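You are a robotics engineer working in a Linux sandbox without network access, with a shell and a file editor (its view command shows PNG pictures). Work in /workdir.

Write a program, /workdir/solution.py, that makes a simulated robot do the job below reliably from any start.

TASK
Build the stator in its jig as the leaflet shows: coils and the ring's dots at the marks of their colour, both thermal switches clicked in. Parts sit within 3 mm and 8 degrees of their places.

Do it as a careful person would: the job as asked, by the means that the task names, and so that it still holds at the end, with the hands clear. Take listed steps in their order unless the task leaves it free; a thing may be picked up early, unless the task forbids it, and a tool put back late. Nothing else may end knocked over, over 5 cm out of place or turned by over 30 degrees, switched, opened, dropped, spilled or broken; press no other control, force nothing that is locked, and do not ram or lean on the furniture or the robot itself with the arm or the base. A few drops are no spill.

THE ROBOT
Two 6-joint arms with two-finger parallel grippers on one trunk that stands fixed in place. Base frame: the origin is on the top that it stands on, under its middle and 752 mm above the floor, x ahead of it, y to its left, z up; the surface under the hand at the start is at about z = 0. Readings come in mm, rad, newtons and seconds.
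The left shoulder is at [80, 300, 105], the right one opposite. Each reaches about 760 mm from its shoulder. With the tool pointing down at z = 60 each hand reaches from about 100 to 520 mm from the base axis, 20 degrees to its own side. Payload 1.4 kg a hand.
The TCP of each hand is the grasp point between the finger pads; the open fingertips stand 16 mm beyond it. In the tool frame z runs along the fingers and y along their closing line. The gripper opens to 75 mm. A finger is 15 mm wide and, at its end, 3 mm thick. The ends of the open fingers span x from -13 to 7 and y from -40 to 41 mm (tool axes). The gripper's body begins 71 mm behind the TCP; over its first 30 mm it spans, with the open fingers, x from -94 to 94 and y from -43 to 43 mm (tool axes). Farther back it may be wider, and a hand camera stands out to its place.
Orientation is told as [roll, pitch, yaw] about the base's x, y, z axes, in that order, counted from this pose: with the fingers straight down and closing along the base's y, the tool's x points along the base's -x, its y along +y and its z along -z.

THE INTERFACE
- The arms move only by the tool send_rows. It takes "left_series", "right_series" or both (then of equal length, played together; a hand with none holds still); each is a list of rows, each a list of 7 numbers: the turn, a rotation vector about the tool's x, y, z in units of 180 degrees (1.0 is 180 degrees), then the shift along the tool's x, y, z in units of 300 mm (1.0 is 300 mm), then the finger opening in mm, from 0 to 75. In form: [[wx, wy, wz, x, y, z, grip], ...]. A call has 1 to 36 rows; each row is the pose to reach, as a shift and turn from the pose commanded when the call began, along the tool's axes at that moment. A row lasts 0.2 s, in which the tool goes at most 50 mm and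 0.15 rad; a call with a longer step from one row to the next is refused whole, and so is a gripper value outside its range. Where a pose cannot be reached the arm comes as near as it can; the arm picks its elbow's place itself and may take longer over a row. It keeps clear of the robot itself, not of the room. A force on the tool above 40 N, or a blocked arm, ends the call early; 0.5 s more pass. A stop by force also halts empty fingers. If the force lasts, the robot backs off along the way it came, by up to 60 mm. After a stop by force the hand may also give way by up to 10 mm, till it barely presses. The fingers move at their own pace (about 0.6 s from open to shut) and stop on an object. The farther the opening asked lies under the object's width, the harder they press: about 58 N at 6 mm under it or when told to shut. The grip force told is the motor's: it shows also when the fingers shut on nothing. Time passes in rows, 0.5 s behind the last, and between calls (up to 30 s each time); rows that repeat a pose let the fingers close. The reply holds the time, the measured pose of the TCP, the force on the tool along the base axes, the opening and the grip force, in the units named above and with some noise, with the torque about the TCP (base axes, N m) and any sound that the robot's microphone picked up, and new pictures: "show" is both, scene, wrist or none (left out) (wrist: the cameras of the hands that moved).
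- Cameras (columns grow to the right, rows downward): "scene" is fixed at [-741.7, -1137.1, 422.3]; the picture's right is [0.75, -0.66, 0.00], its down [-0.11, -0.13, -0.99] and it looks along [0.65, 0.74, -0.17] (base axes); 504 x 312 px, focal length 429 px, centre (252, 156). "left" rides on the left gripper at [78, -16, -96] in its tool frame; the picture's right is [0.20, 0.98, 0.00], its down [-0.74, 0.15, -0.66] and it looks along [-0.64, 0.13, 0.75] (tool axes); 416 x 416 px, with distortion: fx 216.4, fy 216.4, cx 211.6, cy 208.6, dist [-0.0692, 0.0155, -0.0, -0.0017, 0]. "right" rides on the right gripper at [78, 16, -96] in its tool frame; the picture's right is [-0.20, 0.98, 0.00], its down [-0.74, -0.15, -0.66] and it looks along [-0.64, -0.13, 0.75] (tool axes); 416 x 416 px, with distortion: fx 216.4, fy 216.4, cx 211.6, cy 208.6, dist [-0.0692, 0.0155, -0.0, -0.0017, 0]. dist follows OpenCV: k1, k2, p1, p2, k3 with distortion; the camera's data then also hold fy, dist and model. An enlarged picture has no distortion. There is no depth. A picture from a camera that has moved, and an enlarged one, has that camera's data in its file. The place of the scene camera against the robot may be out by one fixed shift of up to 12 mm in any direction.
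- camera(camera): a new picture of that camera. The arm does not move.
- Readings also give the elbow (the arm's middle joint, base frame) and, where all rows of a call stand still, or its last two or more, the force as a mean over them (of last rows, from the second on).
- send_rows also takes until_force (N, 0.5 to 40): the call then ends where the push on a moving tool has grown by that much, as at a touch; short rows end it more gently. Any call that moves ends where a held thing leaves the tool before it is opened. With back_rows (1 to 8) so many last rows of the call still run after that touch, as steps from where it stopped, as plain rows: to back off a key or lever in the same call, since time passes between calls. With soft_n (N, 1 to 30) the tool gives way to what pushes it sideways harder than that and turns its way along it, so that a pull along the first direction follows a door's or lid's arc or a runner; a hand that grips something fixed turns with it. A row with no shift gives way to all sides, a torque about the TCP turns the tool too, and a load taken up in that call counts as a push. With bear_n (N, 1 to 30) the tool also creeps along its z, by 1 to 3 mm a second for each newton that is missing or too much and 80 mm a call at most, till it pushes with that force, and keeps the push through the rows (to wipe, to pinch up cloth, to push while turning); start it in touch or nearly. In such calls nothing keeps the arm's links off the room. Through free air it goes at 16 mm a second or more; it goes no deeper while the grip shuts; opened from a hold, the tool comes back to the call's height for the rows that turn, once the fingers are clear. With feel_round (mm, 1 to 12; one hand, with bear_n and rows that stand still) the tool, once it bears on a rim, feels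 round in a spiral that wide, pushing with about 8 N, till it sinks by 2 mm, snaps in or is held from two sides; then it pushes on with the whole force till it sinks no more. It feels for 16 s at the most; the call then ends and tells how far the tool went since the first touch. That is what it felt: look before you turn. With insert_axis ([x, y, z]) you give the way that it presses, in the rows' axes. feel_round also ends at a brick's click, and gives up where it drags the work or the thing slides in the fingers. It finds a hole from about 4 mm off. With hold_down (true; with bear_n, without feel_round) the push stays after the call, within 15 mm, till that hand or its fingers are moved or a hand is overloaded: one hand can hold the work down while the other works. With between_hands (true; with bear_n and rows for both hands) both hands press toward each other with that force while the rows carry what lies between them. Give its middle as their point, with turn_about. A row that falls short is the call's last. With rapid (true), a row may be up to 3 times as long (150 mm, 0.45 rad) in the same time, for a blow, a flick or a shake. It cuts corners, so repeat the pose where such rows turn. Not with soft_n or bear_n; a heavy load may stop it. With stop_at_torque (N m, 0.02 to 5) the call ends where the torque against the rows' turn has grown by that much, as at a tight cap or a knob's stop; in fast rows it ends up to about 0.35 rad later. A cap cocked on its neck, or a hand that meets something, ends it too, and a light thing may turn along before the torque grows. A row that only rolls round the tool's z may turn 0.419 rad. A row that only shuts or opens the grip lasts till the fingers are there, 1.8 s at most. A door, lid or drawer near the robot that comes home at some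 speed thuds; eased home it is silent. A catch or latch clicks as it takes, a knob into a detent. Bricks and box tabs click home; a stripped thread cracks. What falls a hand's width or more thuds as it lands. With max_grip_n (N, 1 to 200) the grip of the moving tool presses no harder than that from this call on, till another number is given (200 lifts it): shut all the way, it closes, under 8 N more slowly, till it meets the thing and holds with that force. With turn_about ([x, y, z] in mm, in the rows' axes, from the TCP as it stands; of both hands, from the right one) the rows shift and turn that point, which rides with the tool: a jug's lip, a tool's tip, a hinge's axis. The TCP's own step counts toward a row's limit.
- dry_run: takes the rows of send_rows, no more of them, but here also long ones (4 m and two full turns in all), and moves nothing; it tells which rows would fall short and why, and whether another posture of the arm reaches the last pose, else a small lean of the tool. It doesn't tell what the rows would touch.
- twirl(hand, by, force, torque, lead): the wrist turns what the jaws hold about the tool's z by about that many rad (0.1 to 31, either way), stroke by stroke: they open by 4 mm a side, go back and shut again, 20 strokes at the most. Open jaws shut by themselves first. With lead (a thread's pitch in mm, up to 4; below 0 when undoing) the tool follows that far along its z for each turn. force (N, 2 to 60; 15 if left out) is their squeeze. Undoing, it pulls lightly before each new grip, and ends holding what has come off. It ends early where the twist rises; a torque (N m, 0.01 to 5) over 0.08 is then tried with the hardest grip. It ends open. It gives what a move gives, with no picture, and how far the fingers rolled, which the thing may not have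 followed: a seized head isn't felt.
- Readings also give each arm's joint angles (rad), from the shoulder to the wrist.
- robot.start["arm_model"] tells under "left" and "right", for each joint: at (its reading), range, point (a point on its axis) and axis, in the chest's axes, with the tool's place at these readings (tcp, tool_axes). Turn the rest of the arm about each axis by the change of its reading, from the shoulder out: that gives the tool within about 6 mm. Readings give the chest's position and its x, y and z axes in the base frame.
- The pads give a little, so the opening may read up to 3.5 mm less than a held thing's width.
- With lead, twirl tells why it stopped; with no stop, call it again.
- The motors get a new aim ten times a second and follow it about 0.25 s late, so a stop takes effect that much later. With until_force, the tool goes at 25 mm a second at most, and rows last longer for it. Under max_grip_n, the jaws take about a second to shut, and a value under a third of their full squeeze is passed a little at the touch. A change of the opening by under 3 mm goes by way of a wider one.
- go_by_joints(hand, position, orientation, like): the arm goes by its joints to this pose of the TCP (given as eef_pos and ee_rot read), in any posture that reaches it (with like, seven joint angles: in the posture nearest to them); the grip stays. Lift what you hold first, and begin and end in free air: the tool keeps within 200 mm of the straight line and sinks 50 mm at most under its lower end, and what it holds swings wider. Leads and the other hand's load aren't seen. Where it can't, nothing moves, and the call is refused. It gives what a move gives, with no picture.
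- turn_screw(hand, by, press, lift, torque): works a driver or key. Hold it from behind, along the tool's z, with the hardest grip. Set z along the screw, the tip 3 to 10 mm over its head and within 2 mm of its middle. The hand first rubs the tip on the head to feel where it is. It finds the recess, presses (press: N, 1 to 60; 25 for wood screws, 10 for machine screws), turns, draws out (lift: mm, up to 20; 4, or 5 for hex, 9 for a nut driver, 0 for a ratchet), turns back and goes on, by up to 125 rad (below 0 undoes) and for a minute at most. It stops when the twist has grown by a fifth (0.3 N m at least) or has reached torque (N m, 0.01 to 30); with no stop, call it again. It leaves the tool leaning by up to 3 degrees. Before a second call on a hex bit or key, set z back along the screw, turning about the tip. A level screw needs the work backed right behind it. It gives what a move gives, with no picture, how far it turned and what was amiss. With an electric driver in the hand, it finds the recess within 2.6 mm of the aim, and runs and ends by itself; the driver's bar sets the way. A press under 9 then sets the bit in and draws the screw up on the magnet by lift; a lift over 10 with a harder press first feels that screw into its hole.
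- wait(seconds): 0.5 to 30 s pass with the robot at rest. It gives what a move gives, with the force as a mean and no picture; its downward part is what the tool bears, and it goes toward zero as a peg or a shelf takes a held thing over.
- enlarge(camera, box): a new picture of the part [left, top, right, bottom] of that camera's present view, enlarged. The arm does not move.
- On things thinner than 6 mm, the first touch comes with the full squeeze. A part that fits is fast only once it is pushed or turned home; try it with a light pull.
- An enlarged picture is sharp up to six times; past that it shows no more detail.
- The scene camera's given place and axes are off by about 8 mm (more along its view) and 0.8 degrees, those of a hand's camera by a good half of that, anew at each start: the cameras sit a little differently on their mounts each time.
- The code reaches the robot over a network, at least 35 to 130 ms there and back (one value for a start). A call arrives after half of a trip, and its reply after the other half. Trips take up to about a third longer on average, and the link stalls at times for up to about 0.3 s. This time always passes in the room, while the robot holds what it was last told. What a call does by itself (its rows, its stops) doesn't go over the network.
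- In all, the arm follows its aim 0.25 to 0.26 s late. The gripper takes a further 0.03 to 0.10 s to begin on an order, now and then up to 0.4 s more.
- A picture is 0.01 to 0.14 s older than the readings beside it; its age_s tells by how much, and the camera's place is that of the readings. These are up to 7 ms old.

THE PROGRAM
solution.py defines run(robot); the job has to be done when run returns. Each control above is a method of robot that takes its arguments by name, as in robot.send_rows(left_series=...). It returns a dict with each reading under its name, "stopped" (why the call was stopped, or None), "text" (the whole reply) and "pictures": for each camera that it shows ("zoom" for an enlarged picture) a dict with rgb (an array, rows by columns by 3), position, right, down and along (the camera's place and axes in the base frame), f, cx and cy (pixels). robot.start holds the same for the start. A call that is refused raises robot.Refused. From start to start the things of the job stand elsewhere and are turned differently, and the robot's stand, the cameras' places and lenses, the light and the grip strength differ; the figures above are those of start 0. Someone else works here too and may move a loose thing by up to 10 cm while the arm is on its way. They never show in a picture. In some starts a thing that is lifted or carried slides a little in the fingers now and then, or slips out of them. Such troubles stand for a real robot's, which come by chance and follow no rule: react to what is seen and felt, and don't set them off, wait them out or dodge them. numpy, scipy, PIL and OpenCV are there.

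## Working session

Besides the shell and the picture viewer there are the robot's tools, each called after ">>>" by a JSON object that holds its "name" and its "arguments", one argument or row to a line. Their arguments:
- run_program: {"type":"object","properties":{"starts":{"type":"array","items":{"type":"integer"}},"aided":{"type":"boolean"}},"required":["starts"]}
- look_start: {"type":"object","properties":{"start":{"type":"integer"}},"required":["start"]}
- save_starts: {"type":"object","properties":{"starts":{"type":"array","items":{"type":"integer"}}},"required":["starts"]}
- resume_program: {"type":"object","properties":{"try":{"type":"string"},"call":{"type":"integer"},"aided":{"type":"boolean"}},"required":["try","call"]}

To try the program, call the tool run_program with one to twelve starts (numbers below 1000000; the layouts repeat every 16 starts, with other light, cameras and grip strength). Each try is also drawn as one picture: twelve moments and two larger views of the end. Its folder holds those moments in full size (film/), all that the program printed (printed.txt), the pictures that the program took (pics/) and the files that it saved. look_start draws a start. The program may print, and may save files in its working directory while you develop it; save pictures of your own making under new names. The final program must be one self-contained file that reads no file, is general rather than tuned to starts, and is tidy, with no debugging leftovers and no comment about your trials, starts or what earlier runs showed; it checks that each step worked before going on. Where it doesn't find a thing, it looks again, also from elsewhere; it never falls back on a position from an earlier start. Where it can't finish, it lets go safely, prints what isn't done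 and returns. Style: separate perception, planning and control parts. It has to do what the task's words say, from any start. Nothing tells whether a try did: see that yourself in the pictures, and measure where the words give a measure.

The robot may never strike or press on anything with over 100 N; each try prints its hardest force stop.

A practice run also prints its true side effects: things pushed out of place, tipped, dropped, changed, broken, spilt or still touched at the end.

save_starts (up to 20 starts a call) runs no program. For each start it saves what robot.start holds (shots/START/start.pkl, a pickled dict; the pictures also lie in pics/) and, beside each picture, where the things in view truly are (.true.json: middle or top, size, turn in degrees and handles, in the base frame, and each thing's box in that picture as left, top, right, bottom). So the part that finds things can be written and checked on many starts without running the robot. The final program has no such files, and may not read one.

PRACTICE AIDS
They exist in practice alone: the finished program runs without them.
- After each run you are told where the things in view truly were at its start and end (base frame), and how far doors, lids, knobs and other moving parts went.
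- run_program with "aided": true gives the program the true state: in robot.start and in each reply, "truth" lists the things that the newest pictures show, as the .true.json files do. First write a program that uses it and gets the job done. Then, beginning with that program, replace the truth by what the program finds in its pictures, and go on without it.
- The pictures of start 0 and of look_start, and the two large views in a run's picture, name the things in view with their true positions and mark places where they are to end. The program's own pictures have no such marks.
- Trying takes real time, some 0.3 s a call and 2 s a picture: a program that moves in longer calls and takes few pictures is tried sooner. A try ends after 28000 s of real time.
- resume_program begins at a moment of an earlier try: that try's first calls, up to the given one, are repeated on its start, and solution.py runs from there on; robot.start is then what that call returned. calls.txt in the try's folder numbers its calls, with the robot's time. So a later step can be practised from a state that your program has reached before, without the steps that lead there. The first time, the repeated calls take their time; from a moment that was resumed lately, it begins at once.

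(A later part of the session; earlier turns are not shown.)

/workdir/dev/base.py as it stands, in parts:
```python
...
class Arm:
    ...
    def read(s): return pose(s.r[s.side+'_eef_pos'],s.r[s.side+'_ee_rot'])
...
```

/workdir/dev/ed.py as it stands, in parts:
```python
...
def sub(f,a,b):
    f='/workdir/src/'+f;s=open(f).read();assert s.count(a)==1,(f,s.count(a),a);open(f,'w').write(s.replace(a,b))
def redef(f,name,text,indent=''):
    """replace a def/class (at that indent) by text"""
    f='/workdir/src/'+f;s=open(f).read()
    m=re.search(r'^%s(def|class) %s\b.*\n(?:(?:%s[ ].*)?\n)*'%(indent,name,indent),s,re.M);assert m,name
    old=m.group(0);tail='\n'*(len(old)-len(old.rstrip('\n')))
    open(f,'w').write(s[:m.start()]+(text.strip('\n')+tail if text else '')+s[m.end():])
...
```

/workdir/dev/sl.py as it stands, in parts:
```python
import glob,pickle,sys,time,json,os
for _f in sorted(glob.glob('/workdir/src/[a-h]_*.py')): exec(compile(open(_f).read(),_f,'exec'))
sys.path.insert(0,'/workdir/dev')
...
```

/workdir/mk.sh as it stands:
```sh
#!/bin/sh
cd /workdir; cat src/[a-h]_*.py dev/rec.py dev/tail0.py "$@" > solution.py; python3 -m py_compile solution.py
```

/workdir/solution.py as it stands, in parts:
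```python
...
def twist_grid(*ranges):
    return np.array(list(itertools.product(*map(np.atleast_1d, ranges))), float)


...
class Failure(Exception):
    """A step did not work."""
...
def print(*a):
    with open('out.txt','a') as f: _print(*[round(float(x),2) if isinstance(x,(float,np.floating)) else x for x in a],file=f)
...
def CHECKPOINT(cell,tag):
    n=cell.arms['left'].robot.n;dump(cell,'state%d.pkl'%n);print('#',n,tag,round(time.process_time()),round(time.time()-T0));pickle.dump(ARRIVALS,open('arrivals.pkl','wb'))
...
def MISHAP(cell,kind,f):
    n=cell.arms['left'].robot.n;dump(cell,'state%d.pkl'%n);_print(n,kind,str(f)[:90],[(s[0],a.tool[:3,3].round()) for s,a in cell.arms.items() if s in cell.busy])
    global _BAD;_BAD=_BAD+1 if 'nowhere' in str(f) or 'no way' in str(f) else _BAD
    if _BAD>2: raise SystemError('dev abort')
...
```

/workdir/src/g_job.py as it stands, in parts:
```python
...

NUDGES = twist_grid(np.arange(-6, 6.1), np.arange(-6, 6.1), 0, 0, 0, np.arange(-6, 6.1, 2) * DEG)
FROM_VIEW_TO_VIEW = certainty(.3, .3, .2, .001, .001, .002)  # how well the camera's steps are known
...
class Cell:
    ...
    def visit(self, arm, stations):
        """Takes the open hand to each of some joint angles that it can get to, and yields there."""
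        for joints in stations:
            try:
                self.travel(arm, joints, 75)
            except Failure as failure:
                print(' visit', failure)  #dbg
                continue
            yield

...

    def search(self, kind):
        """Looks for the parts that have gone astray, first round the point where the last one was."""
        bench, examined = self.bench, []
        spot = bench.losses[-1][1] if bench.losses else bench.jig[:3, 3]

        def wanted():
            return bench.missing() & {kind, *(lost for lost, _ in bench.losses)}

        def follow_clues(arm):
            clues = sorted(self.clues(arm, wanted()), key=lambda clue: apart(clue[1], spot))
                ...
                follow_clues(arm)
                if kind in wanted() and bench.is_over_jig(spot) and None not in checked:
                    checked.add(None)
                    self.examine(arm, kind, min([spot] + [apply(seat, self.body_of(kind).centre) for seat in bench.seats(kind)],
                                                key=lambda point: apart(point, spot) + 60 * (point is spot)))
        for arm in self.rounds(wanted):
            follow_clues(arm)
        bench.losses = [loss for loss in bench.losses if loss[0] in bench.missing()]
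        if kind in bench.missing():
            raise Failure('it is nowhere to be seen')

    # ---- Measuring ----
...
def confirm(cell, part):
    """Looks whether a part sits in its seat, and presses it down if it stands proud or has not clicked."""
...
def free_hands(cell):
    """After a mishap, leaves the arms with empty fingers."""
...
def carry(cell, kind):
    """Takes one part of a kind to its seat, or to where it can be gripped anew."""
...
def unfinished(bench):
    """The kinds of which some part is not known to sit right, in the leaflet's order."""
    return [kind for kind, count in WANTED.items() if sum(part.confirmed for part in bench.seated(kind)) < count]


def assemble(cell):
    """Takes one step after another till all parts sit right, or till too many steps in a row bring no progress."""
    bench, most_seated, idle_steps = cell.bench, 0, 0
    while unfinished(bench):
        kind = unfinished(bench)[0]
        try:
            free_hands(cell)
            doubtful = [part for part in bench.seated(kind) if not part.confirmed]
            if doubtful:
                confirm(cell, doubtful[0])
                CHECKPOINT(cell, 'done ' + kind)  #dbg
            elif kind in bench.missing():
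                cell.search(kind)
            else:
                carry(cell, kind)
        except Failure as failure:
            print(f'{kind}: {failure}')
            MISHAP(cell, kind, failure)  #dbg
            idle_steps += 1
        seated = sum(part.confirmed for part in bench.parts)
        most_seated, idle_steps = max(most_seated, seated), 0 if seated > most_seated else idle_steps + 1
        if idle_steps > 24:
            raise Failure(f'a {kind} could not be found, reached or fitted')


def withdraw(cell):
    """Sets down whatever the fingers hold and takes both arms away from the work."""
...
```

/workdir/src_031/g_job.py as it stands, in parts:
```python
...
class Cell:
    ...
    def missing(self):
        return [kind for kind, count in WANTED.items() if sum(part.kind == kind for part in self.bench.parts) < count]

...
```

```bash
cd /workdir && cat src/d_perception.py | tail -c +29001; cat src/f_control.py
```

```text
grid = picture.eye * (1, 1, 0) + np.stack([*np.meshgrid(steps, steps), np.full((len(steps),) * 2, 15)], -1)
    pixels, rays = picture.project(grid), unit(grid - picture.eye)
    seen = picture.inside(pixels) & (rays[..., 2] < -0.42)
    seen[seen] = cast(hand, picture.eye, rays[seen])[3] < 0
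    masks = colour_masks(picture.sample(pixels))
    x, y = np.meshgrid(steps[72:-72], steps[72:-72])

    def share(mask, region, unseen):
        return cv2.filter2D(np.float32(np.where(seen, mask, unseen)), -1, np.float32(region / region.sum()),
                            borderType=cv2.BORDER_CONSTANT)

    radius = np.hypot(x, y)
    merits = [('yoke', 0.0, share(masks['dark'], abs(radius - 47) < 7, 0.4) - share(masks['dark'], abs(radius - 80) < 12, 0.2)
               - 0.3 * share(masks['dark'], radius < 18, 0.5))]
    for angle in np.arange(0, 180, 7.5) * DEG:
        across, along = abs(x * np.cos(angle) + y * np.sin(angle)), abs(y * np.cos(angle) - x * np.sin(angle))
        bar = (across < 18) & (along < 120)
        merits.append(('rack', angle, share(masks['dark'] | masks['white'], bar, 0.4)
                       - share(masks['dark'], (across < 60) & (along < 150) & ((across > 30) | (along > 130)), 0.2)
                       - np.maximum(share(masks['white'], bar, 0) - 0.35, 0) * 2))
    for kind in ('yoke', 'rack'):
        _, angle, merit = max((entry for entry in merits if entry[0] == kind), key=lambda entry: entry[2].max())
        if merit.max() > 0.5:
            yield kind, grid[np.unravel_index(merit.argmax(), merit.shape)], angle


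def colour_patches(picture, known, kinds):
    """Places where the colour of some kinds of part shows and the known things do not explain it: (kind, point, no heading)."""
    masks = colour_masks(picture.rgb)
    masks['green'] = cv2.morphologyEx(np.uint8(masks['green']), cv2.MORPH_CLOSE, np.ones((3, 3))) > 0
    coarse = np.stack(np.meshgrid(*(np.arange(0.5, size, 2) for size in picture.size)), -1)
    paints = np.uint8(cast(known, picture.eye, picture.rays(coarse))[1].reshape(coarse.shape[:2]))
    paints = cv2.resize(paints, tuple(picture.size), interpolation=cv2.INTER_NEAREST)
    masks['pale'] &= cv2.blur(np.float32(masks['bench'] | (paints > 0)), (41, 41)) > 0.4  # the floor is pale too
    signs = [('ring', 'green', ['green'], 14, 500, 6000), ('switch', 'orange', ['orange', 'copper', 'red', 'yellow', 'brass'], 12, 35, 450),
             ('wedge', 'pale', ['white', 'steel', 'finger'], 12, 60, 2200),
             ('yoke', 'dark', ['plate', 'iron', 'steel', 'finger', 'black', 'white'], 24, 50, 9000)]
    signs, found = signs + [(colour, colour, [colour], 30, 90, 2000) for colour in COLOURS], []
    for kind, mask, alike, *bounds in (sign for sign in signs if sign[0] in kinds):
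        explained = cv2.dilate(np.uint8(np.isin(paints, [PAINT_NAMES.index(name) for name in alike])), np.ones((5, 5)))
        found += [(kind, point, None) for _, point in blobs(picture, masks[mask] & (explained == 0), *bounds, known)]
    return found


def is_vacant(picture, point, radius, others):
    """Whether nothing but bench shows round a point."""
    spots = point * (1, 1, 0) + np.vstack([prism(circle(share * radius, 24), 0, 0)[:24] for share in (0.2, 0.4, 0.6, 0.8, 1)])
    pixels = picture.project(spots)
    shown = picture.inside(pixels) & (cast(others, picture.eye, unit(spots - picture.eye))[3] < 0)
    strange = (abs(tint(picture.sample(pixels[None])[0]) - tint(ALBEDO[0])) > (0.12, 0.12, 0.75)).any(1)
    return np.sum(strange & shown) <= 8 + 0.1 * shown.sum()


# ======================================================================================
# Control
# ======================================================================================

FRICTION = np.array([0.3, 0.5, 0.45, 0.4, 0.4, 0.35]) * DEG  # how far a moving joint trails its command
STIFFNESS = np.array([80, 80, 80, 10, 10, 10])  # N m per rad
SHAKE = np.array([0.4, 0.65, -0.65, 0.45, 0.5, -0.48]) * DEG


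class Failure(Exception):
    """A step did not work."""


class Arm:
    """One arm, led by joint angles. Rows count from the last command, so that command is kept track of."""

    def __init__(self, robot, side):
        self.robot, self.side, self.reply = robot, side, robot.start
        self.opening, self.balance = 75.0, np.ones(3)
        self.load = self.pressed = None  # what it holds, and the part that it last gripped or pressed on
        self.trim, self.arrivals = np.array([0, 0, -0.2, 0, 0, 0]) * DEG, 3  # what the joints fall short by, on average
        self.lens = robot.start['pictures'][side]
        self.model = ArmModel(side, inverse(self._tool_reading()) @ camera_reading(self.lens))
        self.command = self.joints
        self.anchor()

    def _tool_reading(self):
        rotation = Rotation.from_euler('xyz', self.reply[self.side + '_ee_rot']).as_matrix()
        return frame(rotation @ DOWN, self.reply[self.side + '_eef_pos'])

    def _joints_at(self, tool):
        joints = backward(self.side, tool)
        return np.delete(self.reply[self.side + '_joint angles'], 2) if joints is None else joints

    @property
    def joints(self):
        return self._joints_at(self._tool_reading())

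    @property
    def tool(self):
        return self.model.tool(self.joints, self.command - self.holding(self.joints))

    @property
    def width(self):
        return self.reply[self.side + '_width']

    @property
    def is_empty(self):
        return self.width < 1.5

    def pushing(self, joints, point, force):
        """How far the commands must lead the joints for a force (N, base axes) at a point of the tool."""
        tool, points, axes = chain(self.side, joints)
        return np.cross(axes, apply(tool, point) - points) @ force / 1000 / STIFFNESS

    def holding(self, joints, share=1.0):
        """The command that holds the arm, and a share of its load's weight, at some joint angles."""
        if not self.load:
            return joints + self.trim
        part = self.load.part
        return joints + self.trim + self.pushing(joints, apply(self.load.pose, part.body.centre), share * part.sort.weight * Z)

    def anchor(self):
        """Commands the pose that the arm stands in, so that the command is known again."""
        self.command = np.clip(self.holding(self.joints), JOINT_LOW + 0.01, JOINT_HIGH - 0.01)
        tool = forward(self.side, self.command)
        with contextlib.suppress(self.robot.Refused):
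            self.reply = self.robot.go_by_joints(
                hand=self.side, position=tool[:3, 3].tolist(), like=np.insert(self.command, 2, 0).tolist(),
                orientation=Rotation.from_matrix(tool[:3, :3] @ DOWN).as_euler('xyz').tolist())

    def play(self, commands, opening=None):
        """Sends one row for each joint command; steps that are too long for a row are split."""
        self.opening = self.opening if opening is None else float(np.clip(opening, 0, 75))
        path, last = [], self.command
        for goal in np.clip(commands, JOINT_LOW + 0.004, JOINT_HIGH - 0.004):
            for count in itertools.count(1):
                steps = np.linspace(last, goal, count + 1)
                tools = [forward(self.side, joints) for joints in steps]
                if all(np.linalg.norm(a[:3, 3] - b[:3, 3]) < 42 and angle_between(a, b) < 0.135 for a, b in zip(tools, tools[1:])):
                    break
            path += zip(steps[1:], tools[1:])
            last = goal
        for first in range(0, len(path), 36):
            origin = inverse(forward(self.side, self.command))
            twists = [to_twist(origin @ tool) for _, tool in path[first:first + 36]]
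            rows = [[*(twist[3:] / np.pi).tolist(), *(twist[:3] / 300).tolist(), self.opening] for twist in twists]
            try:
                self.reply = self.robot.send_rows(**{self.side + '_series': rows})
            except self.robot.Refused as refusal:
                raise Failure(refusal) from None
            self.command = path[first + len(rows) - 1][0]
            if self.pressed and 'snap' in str(self.reply.get('heard')):
                self.pressed.clicked = True
            trouble = self.reply['stopped'] or ('out of reach' in self.reply['text'] and 'the arm fell short')
            if trouble:
                self.anchor()
                raise Failure(trouble)
            if self.load and self.is_empty:
                raise Failure('it has left the fingers')

    def shaken(self, joints, strength=2.0, count=10):
        """Commands that swing round a goal and die away: friction then holds the joints close to it."""
        sizes = np.linspace(strength, 0.45, count) * (-1) ** np.arange(count)
        return [self.holding(joints) + SHAKE * size for size in np.repeat(sizes, 2)] + [self.holding(joints)]

    def go(self, waypoints, opening=None, shake=0.0):
        """Passes through joint waypoints and ends near the last one, the nearer the more it shakes there."""
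        steps = np.diff([self.joints] + list(waypoints), axis=0)
        commands = [self.holding(joints) + FRICTION * np.tanh(step / (0.2 * DEG)) for joints, step in zip(waypoints, steps)]
        self.play(commands + (self.shaken(waypoints[-1], shake) if shake else commands[-1:]), opening)
        if shake and not (self.load and self.load.part.sort.weight > 2):
            self.arrivals += 1
            self.trim += np.clip(waypoints[-1] - self.joints, -0.5 * DEG, 0.5 * DEG) / min(self.arrivals, 10)
        if shake >= 1.5: ARRIVALS.append((self.side, waypoints[-1], self.joints, shake, bool(self.load)))  #dbg

    def joints_for(self, tool, about=PAD):
        """Joints for a tool pose; near the wrist's limit the tool leans about one of its points."""
        joints = reach(self.model, tool, 20 * DEG, about, 0.015)
        joints = self.model.joints(tool) if joints is None else joints
        if room(joints) < -0.06:
            raise Failure('out of reach')
        return joints

    def slide(self, start, goal, pace, about=PAD):
        """Moves the tool along a line, by so many mm a swing, with a dither that takes the friction out."""
        count = int(np.ceil(np.linalg.norm(goal[:3, 3] - start[:3, 3]) / pace / 2)) * 2 + 2
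        twist, commands = to_twist(inverse(start) @ goal), []
        for k in range(1, count + 1):
            joints = self.joints_for(start @ from_twist(twist * k / count), about)
            commands += [self.holding(joints) + SHAKE * 1.1 * (-1) ** (k + 1)] * 2
        self.play(commands + self.shaken(joints, 1.2, 6))

    def bear(self, joints, point, forces, dither=0.0):
        """Stays sprung to some joint angles and adds a force at a point of the tool, one for each row."""
        self.play([self.holding(joints) + self.pushing(joints, point, force) + SHAKE * dither * (-1) ** (k // 2) * (k < len(forces) - 1)
                   for k, force in enumerate(forces)])

    def draw_back(self, distance):
        """Takes the open fingers off a part, with care over the first stretch."""
        start = self.tool
        self.slide(start, drawn_back(start, 12), 4)
        self.go([self.joints_for(drawn_back(start, step)) for step in np.linspace(18, distance, 3)])

    def set_fingers(self, opening):
        self.play([self.command] * 5, opening)

    def look(self, point=None, size=None):
        """A picture of the whole view, or an enlarged one of a patch of that size (mm) round a point."""
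        if point is None:
            return self._picture(self.robot.camera(camera=self.side)['pictures'][self.side])
        lens = Picture(self.lens, self.tool @ self.model.mount, 1)
        half = np.clip(size / 2 * lens.scale(point), 35, lens.size.min() / 2)
        middle = np.clip(lens.project(point), half, lens.size - half)
        box_ = [int(edge) for edge in np.r_[middle - half, middle + half]]
        return self._picture(self.robot.enlarge(camera=self.side, box=box_)['pictures']['zoom'])

    def _picture(self, data):
        picture = Picture(data, np.eye(4), self.balance)
        picture.data, picture.opening = data, self.width
        picture.joints = self._joints_at(camera_reading(data) @ inverse(self.model.nominal_mount))
        picture.lead = self.command - self.holding(picture.joints)
        return self.pose_picture(picture)

    def pose_picture(self, picture):
        """Gives one of this arm's pictures the poses of the camera and the hand, by the present model."""
        picture.pose = self.model.camera(picture.joints, picture.lead)
        picture.eye, picture.tool = picture.pose[:3, 3], picture.pose @ inverse(self.model.mount)
        picture.hand = hand_scene(picture.tool, picture.opening)
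        return picture
```

```bash
cd /workdir && cat src/e_planning.py | head -c 29500
```

```text
# ======================================================================================
# Planning
# ======================================================================================

WANTED = {'yoke': 1, 'red': 2, 'yellow': 2, 'blue': 2, 'wedge': 6, 'ring': 1, 'switch': 2}  # in the leaflet's order
JOINT_MARGIN = 0.035
LEAST_ELBOW = 0.55  # leaves some millimetres of reach for corrections
PARKING_RADIUS = 185
WORK_RADIUS = 610  # round the jig; nothing is looked for farther out
REGRIP_COST = 2.0
PAD = np.array([1.0, 0.0, FINGERTIP - 6])  # the point between the pads that a grip is built round
BACKING_OUT = shift(z=-55)  # the tool's way from under a part that topples


class Grip:
    """A pose of the tool in a part's frame, the part's width there, and how little it is liked."""

    def __init__(self, tool, width, cost, is_sideways):
        self.tool, self.width, self.cost, self.is_sideways = tool, width, cost, is_sideways
        self.key = width, *np.round(apply(tool, PAD) / 8), *np.round(2 * tool[:3, 1:3].ravel())  # the same for like grips


def top_grips(point, directions, width, cost=0.0):
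    """Grips on a standing part; a direction (degrees) runs across the line along which the fingers close."""
    return [Grip(shift(*point) @ turn(Z, direction * DEG) @ turn(Y, -pitch * DEG) @ frame(DOWN) @ shift(*-PAD), width, cost, False)
            for direction in directions for pitch in (0, 10, -10, 20, -20, 30, -30, 40, -40, 50, 60)]


def side_grips(point, direction, width, depth, pitches, cost=0.5):
    """Grips on a lying part, with the fingertips reaching so deep past its axis; pitches count from that axis."""
    grips = []
    for half, sign, pitch in itertools.product((0, 180), (1, -1), np.array(pitches) * DEG):
        back = 6 * np.sin(pitch) + 5.7 * abs(np.cos(pitch)) - depth
        pose = shift(*point) @ turn(Z, (direction + half) * DEG) @ shift(-sign * back) @ turn(Y, -sign * pitch)
        grips.append(Grip(pose @ frame(DOWN) @ shift(*-PAD), width, cost, True))
    return grips


def box_grips(body):
    """Grips from all sides, and at all places along it, on a part that is shaped like a box."""
    halves, grips = np.ptp(body.corners, axis=0) / 2, []
    for order in map(list, itertools.permutations(range(3))):
        (deep, wide, long), axes = halves[order], np.eye(3)[:, order]
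        axes[:, 0] *= np.linalg.det(axes)
        for along in np.linspace(5 - long, long - 5, int(long / 5.5)) if long > 11 else [0]:
            grips += [Grip(frame(axes, body.centre) @ grip.tool, grip.width, grip.cost, True)
                      for grip in side_grips((0, 0, along), 0, 2 * wide, min(deep - 0.7, 10 - deep), range(48, 133, 7))]
    return grips


COLLAR_GRIPS = [Grip(turn(X, np.pi) @ turn(Z, direction * DEG) @ shift(-1, 0, 2.7) @ turn(Y, 46 * DEG) @ frame(DOWN) @ shift(*-PAD), 37, 0, True)
                for direction in range(0, 360, 15)]  # on the ring as it lies upside down
OVERTURN = -60 * DEG  # the pitch of the hand at which the ring, held so, stands on its rim and leans over


class Sort:
    """How one sort of part is handled.

    symmetry: in how many turns about its axis it looks the same.
    weight, push: in N; push is what seats it.
    rim: how far above its seat it meets the rim of its hole.
    toe, slack, lean: the point that goes in first, how far aside it is set down, and the tilt (degrees) that lowers it.
    snug: the force (N) with which it is then drawn into the corner at its toe.
    rests: for each side that it can rest on, that side's direction and the cost of setting it down so.
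    last_resorts: grips that only serve to get it out of an awkward place.
    """

    def __init__(self, body, symmetry, weight, push, rim, grips, rests=(((0, 0, -1), 0),), last_resorts=(),
                 toe=(0, 0, 0), slack=(0, 0), lean=(0, 0), snug=0):
        self.body, self.symmetry, self.weight, self.push, self.rim, self.snug = body, symmetry, weight, push, rim, snug
        self.toe, self.slack, self.lean = np.array(toe, float), np.array(slack, float), np.array(lean) * DEG
        self.all_grips, self.last_resorts, self.rests = grips, list(last_resorts), []
        for down, cost in rests:
            pose = frame(tipped(down, -Z)) @ shift(*-body.centre)
            self.rests.append((shift(z=-lowest([(body, pose)])) @ pose, cost))

    def grips(self):
        return [grip for grip in self.all_grips if gap(hand_bulk(grip.tool, grip.width + 1.5), [(self.body, np.eye(4))], 1) > -1]

    def resting_poses(self, index, step):
        """Poses on the bench at the origin, on one of its sides, in turns that lie a step (degrees) apart."""
        period = 360 if index else 360 / self.symmetry
        return [turn(Z, angle * DEG) @ self.rests[index][0] for angle in np.arange(0, period, step)]

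    def entry(self, side):
        """The toe on one side (1 or -1), and the pose from the seat in which the part is set on the rim."""
        toe = self.toe * (1, side, 1)
        return toe, shift(*self.slack * (1, side), self.rim) @ turn(X, -side * self.lean[1], toe) @ turn(Y, self.lean[0], toe)


RIGHTING, LEVEL = (45, 50, 55, 60, 65, 70), (80, 90, 105, 120)  # pitches that can stand a part up, and others
SORTS = {
    'yoke': Sort(YOKE, 6, weight=6.5, push=4, rim=11, toe=(40, 0, 0), slack=(-4, 0), lean=(2.5, 0), snug=6,
                 grips=[grip for k in range(6) for side in (1, -1)
                        for grip in top_grips(turned(np.array([45.5, 8 * side, 20]), 60 * k), [60 * k - 90 * side], 11)]),
    'coil': Sort(COILS['red'], 1, weight=1.0, push=5, rim=28, toe=(17.4, 6.2, 9.4), slack=(-1.7, -0.8), lean=(0, 2),
                 grips=top_grips((0, 0, 56), (0, 180), 12) + top_grips((0, 0, 56), (90, 270), 18, 1)
                 + side_grips((0, 0, 55.5), 0, 12, 6, RIGHTING + LEVEL) + side_grips((0, 0, 55.5), 90, 18, 2, RIGHTING + LEVEL)
                 + side_grips((4.2, 0, 25), 90, 26.4, 2, (60, 70) + LEVEL),
                 rests=(((0, 0, -1), 0), ((-1, 0, 0), 0), ((-.48, .877, 0), 0), ((-.48, -.877, 0), 0), ((1, 0, 0), 1))),
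    'wedge': Sort(WEDGE, 2, weight=0.1, push=5, rim=58,
                  grips=[grip for x in (-8.5, 8.5) for grip in top_grips((x, 0, 55.5), (0, 180), 4.6)]
                  + side_grips((0, 0, 50), 90, 24.2, 6, (58, 62) + RIGHTING)
                  + side_grips((0, 0, 54), 90, 24.2, 1.7, RIGHTING + LEVEL, 2) + side_grips((0, 0, 29), 90, 24.2, 1.7, (70, 90, 110), 2)
                  + side_grips((0, 0, 52), 0, 4.6, 0, RIGHTING + LEVEL),
                  rests=(((0, 0, -1), 8), ((0, 1, 0), 0), ((1, 0, 0), 2)), last_resorts=box_grips(WEDGE)),
    'ring': Sort(ring_body(COLOURS * 2), 2, weight=0.6, push=5, rim=6,
                 grips=[grip for y in (-28, 28) for directions, width in (((0, 180), 14.8), ((90, 270), 22.8))
                        for grip in top_grips((0, y, 24.3), directions, width)],
                 rests=(((0, 0, -1), 0), ((0, 0, 1), np.inf)), last_resorts=COLLAR_GRIPS),
    'switch': Sort(SWITCH, 2, weight=0.1, push=20, rim=7.3, toe=(7.9, 3.95, 0), slack=(-2, -1.8), lean=(5, 7),
                   grips=top_grips((0, 0, 21), (0, 180), 7.9) + top_grips((0, 0, 21), (90, 270), 15.8, 3)
                   + [grip for direction, width, depth in ((90, 15.8, 3.2), (0, 7.9, 4))
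                      for z, pitches in ((19, RIGHTING + LEVEL), (4.5, (125, 130, 135)))
                      for grip in side_grips((0, 0, z), direction, width, depth, pitches)],
                   rests=(((0, 0, -1), 0), ((0, 1, 0), 0), ((1, 0, 0), 0), ((0, 0, 1), np.inf)), last_resorts=box_grips(SWITCH))}


def sort_of(kind):
    return SORTS['coil' if kind in COLOURS else kind]


class Part:
    """A loose thing, or one that is seated in the jig."""

    def __init__(self, kind, body, pose):
        self.kind, self.sort, self.body, self.pose = kind, sort_of(kind), body, pose
        self.seated = self.confirmed = self.clicked = False
        self.tolls = {}  # added costs of the ways of holding it that have failed
        self.information = None  # how well the views of the present approach fix its pose

    @property
    def centre(self):
        return apply(self.pose, self.body.centre)

    @property
    def rests_level(self):
        return max(self.pose[2, :3] @ rest[2, :3] for rest, _ in self.sort.rests) > np.cos(2 * DEG)

    @property
    def twins(self):
        """Its pose, never below the bench; for the yoke also the like pose that brings another of its sides to the toe."""
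        pose = shift(z=max(0, -lowest([(self.body, self.pose)]))) @ self.pose
        return [pose] + [pose @ turn(Z, 60 * DEG)] * (self.kind == 'yoke')


class Load:
    """A part in the fingers; slip is how it has moved from the planned grip, as a motion about the pads."""

    def __init__(self, part, grip, slip):
        self.part, self.grip, self.slip = part, grip, slip
        self.parkings = 0  # how often it has been tried to set it down

    @property
    def pose(self):
        return shift(*PAD) @ self.slip @ shift(*-PAD) @ inverse(self.grip.tool)


class Bench:
    """What is known to stand on the bench."""

    def __init__(self):
        self.jig = self.marks = self.rack = self.leaflet = None
        self.parts = []
        self.losses = []  # (kind, point) of the parts that have gone astray
        self.clutter = []  # (body, pose) of things that are no parts

    def fixed(self):
        jig = None if self.jig is None else (jig_body(self.marks), self.jig)
        return [entry for entry in (jig, self.rack) if entry] + self.clutter

    def low_things(self, *without):
        return self.fixed() + [(part.body, part.pose) for part in self.parts if part not in without]

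    def parking(self, side):
        """The bearing at which an idle arm waits: ahead, and turned away from the jig."""
        toward = -90 * DEG if self.jig is None else SIDES[side] * bearing_to(side, self.jig[:3, 3])
        return SIDES[side] * np.clip(toward + 65 * DEG, 12 * DEG, 45 * DEG)

    def tall_things(self, side):
        """What an arm has to pass round: the mast, the other arm and the leaflet."""
        other = 'left' if side == 'right' else 'right'
        parked = shift(*shoulder(other)[:2]) @ turn(Z, self.parking(other))
        return [(MAST, np.eye(4)), (PARKED_ARM, parked)] + [self.leaflet] * bool(self.leaflet)

    def ceiling(self, *without):
        """The height above which hand and load pass over all but the tall things."""
        return max([66.0] + [highest([entry]) for entry in self.low_things(*without)]) + 12

    def is_over_jig(self, point):
        return apart(point, self.jig[:3, 3]) < 110

    def is_in_bounds(self, hand):
        """Whether a hand stays over the work area, and high up at its border, where other things stand."""
        if self.jig is None:
            return True
        out = np.hypot(*apply(inverse(self.jig), np.vstack([apply(pose, body.corners) for body, pose in hand]))[:, :2].T).max()
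        return out < WORK_RADIUS + (40 if lowest(hand) > 112 else -120)

    def strike_off(self, part):
        """Forgets a part that is no longer where it was believed to be."""
        self.parts.remove(part)
        self.losses.append((part.kind, part.centre))

    def missing(self):
        return {kind for kind, count in WANTED.items() if sum(part.kind == kind for part in self.parts) < count}

    def loose(self, kind):
        return [part for part in self.parts if part.kind == kind and not part.seated]

    def seated(self, kind):
        return [part for part in self.parts if part.kind == kind and part.seated]

    def guide(self, kind):
        """The seated part that gives a kind of part its place."""
        return None if kind == 'yoke' else next(iter(self.seated('ring' if kind == 'switch' else 'yoke')), None)

    def seats(self, kind):
        """The free places of a kind of part, with the turns in which it fits."""
        if kind == 'yoke':
            return [self.jig @ shift(z=9) @ turn(Z, 120 * k * DEG) for k in range(3)]  # the toe between two blocks
        if self.guide(kind) is None:
            return []
        guide, halves = self.guide(kind).pose, (np.eye(4), turn(Z, np.pi))
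        foot = guide @ shift(z=-9) @ turn(Z, -round(heading(inverse(self.jig) @ guide) / (60 * DEG)) * 60 * DEG)
        slots = [foot @ turn(Z, 60 * k * DEG) for k in range(6)]
        if kind in COLOURS:
            seats = [slot @ shift(28) for slot, colour in zip(slots, self.marks) if colour == kind]
        elif kind == 'wedge':
            seats = [slot @ turn(Z, 30 * DEG) @ shift(31.5) @ half for slot in slots for half in halves]
        elif kind == 'ring':
            seats = [foot @ shift(z=52) @ half for half in halves]
        else:
            seats = [guide @ end @ shift(0, 28, 16) @ half for end in halves for half in halves]
        return [seat for seat in seats if all(apart(seat[:3, 3], part.pose[:3, 3]) > 10 for part in self.seated(kind))]


# ---- Postures and routes ----

def reach(model, tool, lean=0.0, about=np.zeros(3), margin=JOINT_MARGIN):
    """Joints for a tool pose, leaning outward about a point of the tool if need be; None if there are none."""
    across = np.cross(unit((tool[:3, 3] - shoulder(model.side)) * (1, 1, 0)), Z)
    for angle in np.arange(0, lean + 1e-6, 2 * DEG):
        joints = model.joints(turn(across, angle, apply(tool, about)) @ tool)
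        if room(joints) > margin:
            return joints
    return None


def drawn_back(tool, distance):
    """The tool moved as nearly upward as it can go with a part between its open fingers."""
    return shift(*distance * unit(Z - tool[2, 1] * tool[:3, 1])) @ tool


def bearing_to(side, point):
    return np.arctan2(*(point - shoulder(side))[1::-1])


def looking_at(model, point, distance, bearing, slope, roll=0.0, rise=0.36):
    """The tool pose whose camera sees a point in the clear upper part of its picture."""
    rotation = spin(Z, bearing) @ spin(Y, -slope) @ spin(Z, roll) @ DOWN
    camera = frame(rotation) @ model.mount
    return frame(rotation, point - apply(camera, distance * unit(np.array([0, -rise, 1]))))


def is_roomy(model, bench, joints, margin=8.0):
    """Whether the open hand stands above the low things and clear of the tall ones and of the robot."""
    if room(joints) < JOINT_MARGIN or self_gap(joints, 75) < 12:
        return False
    hand = hand_bulk(model.tool(joints), 75)
    return (lowest(hand) > bench.ceiling() + margin - 12 and bench.is_in_bounds(hand)
            and gap(hand, bench.tall_things(model.side), margin + 10) >= margin + 10)


def overlook(model, bearing, radius, roll=0.0):
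    """Joints from which the camera looks over the bench."""
    position = shoulder(model.side) * (1, 1, 0) + spin(Z, bearing) @ (radius, 0, 150)
    return reach(model, frame(spin(Z, bearing + roll) @ DOWN, position), 30 * DEG)


def viewpoints(model, bench, point, distance, offsets=(0, 0.8, -0.8, 1.6, -1.6)):
    """Joints from which the camera sees a point from above, each from another side."""
    for offset in offsets:
        for rise, slope, share in itertools.product((0.36, 0.7, 0.1), (0, 0.2, 0.4, 0.6, 0.8), (1, 0.8, 1.25)):
            tool = looking_at(model, point, share * distance, bearing_to(model.side, point) + offset, slope, rise=rise)
            joints = model.joints(tool)
            if is_roomy(model, bench, joints):
                yield joints
                break


def calibration_poses(model, bench, count):
    """Joints with the jig in view that tell the most about the arm's errors, in a short round."""
    random, centre, options = np.random.default_rng(0), bench.jig[:3, 3], []
    for _ in range(1500):
        tool = looking_at(model, centre, random.uniform(200, 380), bearing_to(model.side, centre) + random.uniform(-1.5, 1.5),
                          random.uniform(-0.2, 0.6), random.uniform(-1.6, 1.6))
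        joints = model.joints(shift(*random.uniform(-20, 20, 2)) @ tool)
        if len(options) < 120 and room(joints) > 0.08 and is_roomy(model, bench, joints, 35):
            eye = unit(model.camera(joints)[:3, 3] - centre)
            if eye[2] > 0.6:
                slope = model.sensitivity(joints, 0.0, centre) * model.SPREAD
                options.append((joints, slope / np.array([.3, .3, .3, .0015, .0015, .0015])[:, None]))
    information, chosen = np.eye(len(model.SPREAD)), []
    while options and len(chosen) < count:
        gains = [np.linalg.slogdet(information + slope.T @ slope)[1] for _, slope in options]
        joints, slope = options.pop(int(np.argmax(gains)))
        information += slope.T @ slope
        chosen.append(joints)
    return chosen[:1] + sorted(chosen[1:], key=lambda joints: joints[5])


def route(model, bench, start, goal, opening, load=None):
    """Joint waypoints from start to goal that pass over the low things and round the tall ones, or None."""
    def bulk(joints):
        tool = model.tool(joints)
        return hand_bulk(tool, opening) + ([(load.part.body, tool @ load.pose)] if load else [])

    def raised(joints, extra=0.0):
        steps = [joints]
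        for _ in range(12):
            missing = ceiling + extra - lowest(bulk(steps[-1]))
            if missing < 1:
                break
            tool = shift(z=min(missing + 1, 25)) @ model.tool(steps[-1])
            inward = unit((shoulder(model.side) - tool[:3, 3]) * (1, 1, 0))
            pivot, least = load.pose[:3, 3] if load else PAD, min(8, self_gap(steps[-1], opening))
            options = (reach(model, shift(*pull * inward) @ tool, 20 * DEG, pivot) for pull in (0, 4, -4, 10, -10, 20, -20))
            steps.append(next((joints for joints in options if joints is not None and self_gap(joints, opening) >= least), steps[-1]))
        return steps

    @functools.cache
    def is_free(first, second):
        a, b = nodes[first], nodes[second]
        for joints in np.linspace(a, b, int(abs(b - a).max() / 0.06) + 3)[1:-1]:
            scene = bulk(joints)
            spare = 12 * min(1, abs(joints - a).max() / 0.3, abs(joints - b).max() / 0.3)  # the ends may lie nearer
            if lowest(scene) < floor or self_gap(joints, opening) < spare + nearest or gap(scene, tall, 13) < spare:
                return False
        return True

    ceiling, tall = bench.ceiling(load and load.part), bench.tall_things(model.side)
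    up, down = raised(start), raised(goal)[::-1]
    nodes = [up[-1], down[0]]
    floor = min(ceiling - 6, *(lowest(bulk(joints)) - 3 for joints in nodes))
    nearest = min(0, *(self_gap(joints, opening) - 2 for joints in nodes))
    if is_free(0, 1):
        return up[1:] + down
    bearings = -SIDES[model.side] * np.linspace(start[0], goal[0], 3)
    bearings = [*bearings, bearings.min() - 0.4, bearings.max() + 0.4]
    rolls = {round(SIDES[model.side] * joints[5], 2) for joints in (start, goal, 0 * goal)}
    detours = [overlook(model, *station) for station in itertools.product(bearings, (150, 200, 290, 380), rolls)]
    detours = [joints for joints in detours if joints is not None and bench.is_in_bounds(hand_bulk(model.tool(joints), opening))]
    nodes += [raised(joints, 25)[-1] for joints in nodes + detours if self_gap(joints, opening) > nearest]
    lengths = np.array([[0.3 + np.linalg.norm(a - b) for a in nodes] for b in nodes])
    while True:
        distances, previous = dijkstra(lengths, indices=1, return_predecessors=True)
        if np.isinf(distances[0]):
            return None
        path = [0]
        while path[-1] != 1:
            path.append(previous[path[-1]])
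        blocked = next((edge for edge in itertools.pairwise(path) if not is_free(*sorted(edge))), None)
        if blocked is None:
            return up[1:] + [nodes[index] for index in path[1:-1]] + down
        lengths[blocked] = lengths[blocked[::-1]] = np.inf


# ---- Choosing grips and carries ----

def posture_cost(model, tool, opening, lean=10 * DEG):
    """Cost of bringing the tool to a pose, by its tilt, its view, and how near the arm comes to its limits.

    lean: how far the tool may lean on its way there.
    """
    tilt = np.arccos(np.clip(-tool[2, 2], -1, 1)) / DEG
    if tilt > 72 or apart(tool[:3, 3], shoulder(model.side)) > 760 or lowest(hand_bulk(tool, opening)) < 0:
        return np.inf
    cost = tilt / 40 + (tilt / 42) ** 2 + 2 * max(0, (tool @ model.mount)[2, 2] + 0.45)
    for pose, allowed in ((tool, 0), (drawn_back(tool, 30), lean)):
        joints = reach(model, pose, allowed, PAD)
        if joints is None or joints[2] < LEAST_ELBOW or (spare := self_gap(joints, opening)) < 2:
            return np.inf
        cost += 0.05 / room(joints) + (7 / spare) ** 2
    return cost


def clearance_cost(bench, side, others, tool, opening):
    """Cost of the open hand's nearness to other things; only the fingertips may come right down to the bench."""
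    hand = hand_bulk(tool, opening)
    least = min(gap(hand, others, 6), gap(hand, bench.tall_things(side), 12) - 6, lowest(hand[2:]) - 1)
    if abs(tool[2, 1]) > 0.15:
        least = gap(hand_bulk(drawn_back(tool, 25), opening), others, least)
    return np.inf if least < 0.5 else 3 / least - 0.5


def widest_opening(bench, part, tool, width):
    """How far the fingers can open round a part without coming near another thing."""
    others = bench.low_things(part)
    hands = ((spare, hand_scene(tool, width + spare)) for spare in (20, 16, 12, 9, 7))
    return width + next((spare for spare, hand in hands if gap(hand, others, 2) >= 2 and lowest(hand) > -1), 5)


class Stand:
    """A pose that a part is taken from or brought to, with the cost of each way (arm and grip) of holding it there."""

    def __init__(self, models, bench, part, pose, others, toll=0.0, is_seat=False):
        self.bench, self.part, self.pose, self.others, self.is_seat = bench, part, pose, others, is_seat
        self.spare = 4 if is_seat else 10
        self.ways = list(itertools.product(models, part.sort.grips))
        self.costs = np.array([posture_cost(models[side], pose @ grip.tool, grip.width + self.spare, 0 if is_seat else 10 * DEG)
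                               + (grip.cost + toll) / 2 + 5 * (is_seat and grip.is_sideways) for side, grip in self.ways])
        self.lifts = {}  # for the ways whose clearance has been reckoned: how far above this pose the part is let go

    def reckon_clearance(self, way):
        side, grip = self.ways[way]
        lifts = [lift for lift in (0, 10, 20, 30) if lift == 0 or self.is_seat and grip.is_sideways and lift < self.part.sort.rim - 15]
        cost, self.lifts[way] = min((lift / 10 + clearance_cost(self.bench, side, self.others, shift(z=lift) @ self.pose @ grip.tool,
                                                                grip.width + self.spare), lift) for lift in lifts)
        self.costs[way] += cost


class Move:
    """One carry, to a seat or to a place on the bench; its cost covers all carries up to the seat."""

    def __init__(self, cost, start, way, goal):
        self.cost, self.part, self.start, self.goal = cost, start.part, start.pose, goal.pose
        self.side, self.grip = start.ways[way]
        self.is_final, self.lift = goal.is_seat, goal.lifts[way]


def cheapest_move(starts, seats, stops=()):
    """The first carry of the cheapest chain from one of some starts, by way of stops on the bench, to a seat; or None."""
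    goals = [*seats, *stops]
    while True:
        table = np.array([goal.costs for goal in goals])
        onward = np.r_[np.zeros(len(seats)), np.full(len(stops), np.inf)]
        for _ in range(3 if stops else 0):
            onward[len(seats):] = (table + (table + onward[:, None]).min(0)).min(1)[len(seats):] + REGRIP_COST
        by_way = (table + onward[:, None]).min(0)
        stand = min(starts, key=lambda start: (start.costs + by_way).min())
        cost, carries = (stand.costs + by_way).min(), []
        if np.isinf(cost):
            return None
        while not stand.is_seat:
            way = (stand.costs + by_way).argmin()
            carries.append((stand, way, goals[(table[:, way] + onward).argmin()]))
            stand = carries[-1][2]
        unsure = [(stand, way) for start, way, goal in carries for stand in (start, goal) if way not in stand.lifts]
        if not unsure:
            return Move(cost, *carries[0])
        unsure[0][0].reckon_clearance(unsure[0][1])


def free_places(bench, part):
    """Places on the bench where a part can be set down, well apart, those near the jig first."""
    clearing = Body([(prism(circle(part.body.radius + 22, 12), 0, 60), 'bench', 0)])
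    others = bench.low_things() + bench.tall_things('left') + bench.tall_things('right')
    grid = itertools.product(np.arange(140, 560, 20), np.arange(-440, 441, 20))
    chosen = []
    for place in sorted(grid, key=lambda place: apart(place, bench.jig[:3, 3])):
        if all(apart(place, other) > 90 for other in chosen) and gap([(clearing, shift(*place))], others, 1) >= 1:
            chosen.append(place)
            yield shift(*place)


def next_move(models, bench, kind):
    """The next carry for a kind of part: into a seat if that can be done well, else by way of the bench."""
    parts = [part for part in bench.loose(kind) if bench.is_over_jig(part.centre)] or bench.loose(kind)
    starts = [Stand(models, bench, part, pose, bench.low_things(part)) for part in parts for pose in part.twins]
    for start in starts:
        start.costs += [start.part.tolls.get((side, grip.key), 0) for side, grip in start.ways]
    seats = [Stand(models, bench, parts[0], pose, bench.low_things(*parts), is_seat=True) for pose in bench.seats(kind)]
    if len(starts) == len(seats) == 2:  # the first of a pair should leave the second a seat that it can take
        plans = [[cheapest_move([start], [seat]) for start, seat in zip(starts, order)] for order in (seats, seats[::-1])]
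        moves = min(plans, key=lambda plan: sum(move.cost if move else 20 for move in plan))
        move = min(filter(None, moves), key=lambda move: move.cost, default=None)
    else:
        move = cheapest_move(starts, seats)
    if move and move.cost < 7:
        return move
    sort, stops, places = parts[0].sort, [], list(itertools.islice(free_places(bench, parts[0]), 10))
    rounds = [(place, [0]) for place in places] + [(place, range(1, len(sort.rests))) for place in places]
    for count, (place, sides) in enumerate(rounds):
        stops += [Stand(models, bench, parts[0], place @ pose, bench.low_things(), sort.rests[index][1])
                  for index in sides if sort.rests[index][1] < np.inf for pose in sort.resting_poses(index, 45)]
        move = cheapest_move(starts, seats, stops)
        if move and move.cost < 7 + count:
            break
    return move


def rescue(models, bench, part):
    """For a part that no usual grip gets at: an arm, a grip and a skew of the hand that do; or None."""
    others, pose, options = bench.low_things(part), part.twins[0], []
    for side, grip, angle in itertools.product(models, part.sort.grips + part.sort.last_resorts, (0, 11, -11, 22, -22)):
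        skewed = inverse(pose @ grip.tool) @ turn(Z, angle * DEG, apply(pose @ grip.tool, PAD)) @ pose @ grip.tool
        cost = posture_cost(models[side], pose @ grip.tool @ skewed, grip.width + 10) + abs(angle) / 10 + part.tolls.get((side, grip.key), 0)
        options += [(cost, side, grip, skewed)] * bool(cost < np.inf)
    best, least = None, np.inf
    for cost, side, grip, skewed in sorted(options, key=lambda option: option[0]):
        if cost < least and (cost := cost + clearance_cost(bench, side, others, pose @ grip.tool @ skewed, grip.width + 10)) < least:
            best, least = (side, grip, skewed), cost
    return best


def eased(goal, load):
    """A pose on the bench, tipped a little if the hand would else meet the bench before the part does."""
    hinge, options = (goal @ inverse(load.pose))[:3, 1], []
    for angle in sorted(np.arange(-12, 12.1, 1.5) * DEG, key=abs):
        pose = turn(hinge, angle, apply(goal, load.part.body.centre)) @ goal
        pose = shift(z=-lowest([(load.part.body, pose)])) @ pose
        options.append((min(4, lowest(hand_bulk(pose @ inverse(load.pose), load.grip.width + 10)[2:])), pose))
    return max(options, key=lambda option: option[0])[1]


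def parking_pose(model, bench, load):
    """Where and how a part in the fingers can be set on the bench, or None; at a pinch, in a pose from which it topples."""
    def toppling(tool):
        tool = shift(*-apply(tool @ load.pose, part.body.centre)) @ tool
        pose = eased(tool @ load.pose, load)
        return shift(z=max(0, -lowest(hand_scene(pose @ inverse(load.pose), 0)))) @ pose

    part, opening = load.part, load.grip.width + 10
    poses = [(toll + 3 * bool(index), rest, [np.eye(4)]) for index, (rest, toll) in enumerate(part.sort.rests)]
    poses.append((15, toppling(turn(Y, OVERTURN * (load.grip in COLLAR_GRIPS)) @ frame(DOWN)), [np.eye(4), BACKING_OUT]))
    for place in itertools.islice(free_places(bench, part), 20):
        options = []
        for (toll, pose, steps), angle in itertools.product(poses, range(0, 360, 30)):
            goal = place @ turn(Z, angle * DEG) @ pose
            tools = [goal @ inverse(load.pose) @ step for step in steps]
            options.append((toll + max(posture_cost(model, tool, opening) for tool in tools), goal, tools))
        for cost, goal, tools in sorted(options, key=lambda option: option[0]):
       
```

```bash
cd /workdir && cat src/e_planning.py | tail -c +29501
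```

```text
     if cost < np.inf and all(clearance_cost(bench, model.side, bench.low_things(part), tool, opening) < 2 for tool in tools):
                return goal
    return None


def free_fall(bench, tool, load):
    """How far a hand with a load can sink before either meets something."""
    for depth in itertools.count(0, 2):
        scene = hand_bulk(shift(z=-depth) @ tool, load.grip.width) + [(load.part.body, shift(z=-depth) @ tool @ load.pose)]
        if gap(scene, bench.low_things(load.part), lowest(scene)) < 2:
            return depth


def pressing_way(models, bench, part):
    """The arm and the grip in whose pose a seated part is best pressed down."""
    stand = Stand(models, bench, part, part.pose, bench.low_things(part), is_seat=True)
    while (way := stand.costs.argmin()) not in stand.lifts:
        stand.reckon_clearance(way)
    return stand.ways[way]
```

```bash
cd /workdir/dev && cat > do.py <<'EOF'
from ed import *
sub('g_job.py', """    def search(self, kind):
        \"\"\"Looks for the parts that have gone astray, first round the point where the last one was.\"\"\"""",
"""    def search(self, kind):
        \"\"\"Looks for the parts that have gone astray, first round the point where the last one was; tells whether that kind is all there.\"\"\"""")
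sub('g_job.py', """        if kind in bench.missing():
            raise Failure('it is nowhere to be seen')
""", """        return kind not in bench.missing()
""")
redef('g_job.py', 'assemble', '''
def assemble(cell):
    """Takes one step after another till all parts sit right, or till too many steps in a row bring no progress."""
    bench, most_seated, patience = cell.bench, 0, PATIENCE
    while unfinished(bench):
        kind = unfinished(bench)[0]
        try:
            free_hands(cell)
            doubtful = [part for part in bench.seated(kind) if not part.confirmed]
            if doubtful:
                confirm(cell, doubtful[0])
                CHECKPOINT(cell, 'done ' + kind)  #dbg
            elif kind not in bench.missing():
                carry(cell, kind)
            elif not cell.search(kind):
                patience -= PATIENCE // 5
                raise Failure('it is nowhere to be seen')
        except Failure as failure:
            print(f'{kind}: {failure}')
            MISHAP(cell, kind, failure)  #dbg
            patience -= 1
        seated = sum(part.confirmed for part in bench.parts)
        most_seated, patience = max(most_seated, seated), PATIENCE if seated > most_seated else patience - 1
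        if patience < 0:
            raise Failure(f'a {kind} could not be found, reached or fitted')
''')
sub('g_job.py', """NUDGES = twist_grid(""", """PATIENCE = 25  # steps in a row that may bring no progress; a mishap counts double and a vain search more
NUDGES = twist_grid(""")
sub('g_job.py', """    except Failure as failure:
        print(f'giving up: {failure}')
""", """    except (Failure, robot.Refused, ArithmeticError, LookupError, TypeError, ValueError, cv2.error) as failure:
        print(f'giving up: {failure}')
        import traceback; print(traceback.format_exc())  #dbg
""")
EOF
python3 do.py && cd .. && cat > mkfinal.sh <<'EOF'
#!/bin/sh
cd /workdir; python3 - <<'PY'
import glob,re
s=''.join(open(f).read() for f in sorted(glob.glob('src/[a-h]_*.py')))
s=''.join(l for l in s.splitlines(True) if not l.rstrip().endswith('#dbg'))
s=re.sub(r'\n{4,}','\n\n\n',s).rstrip('\n')+'\n'
open('solution.py','w').write(s)
PY
python3 -m py_compile solution.py; wc solution.py
EOF
chmod +x mkfinal.sh && ./mkfinal.sh && cat dev/reg.sh && cat dev/g.sh && awk 'length>140' solution.py | wc -l
```

```text
  2384  15781 126774 solution.py
(python3 dev/t15.py "{'042_start8':None,'042_start7':None,'041_start6':None,'041_start11':[117,159,242,272,421,439,483,563,574,511,525]}" > /tmp/a.txt &  python3 dev/t15.py "{'041_start12':[261,355,383,387,407,446,552,560,617,379,637]}" > /tmp/b.txt; wait); cat /tmp/a.txt /tmp/b.txt | sed 's/array//g;s/np.float64//' | cut -c1-200
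# summary of a run from the first drop on
awk '/OWN DROP|left the tool|left the fingers/{f=1} f' runs/$1/out.txt | grep -E "^==|OWN|examine|^[a-z]+:|^ width|down|touched|again|GIVEN|^#" | grep -v "own drop" | sed 's/array//g;s/np.float64//g' | tr -s ' ' | cut -c1-150
5
```

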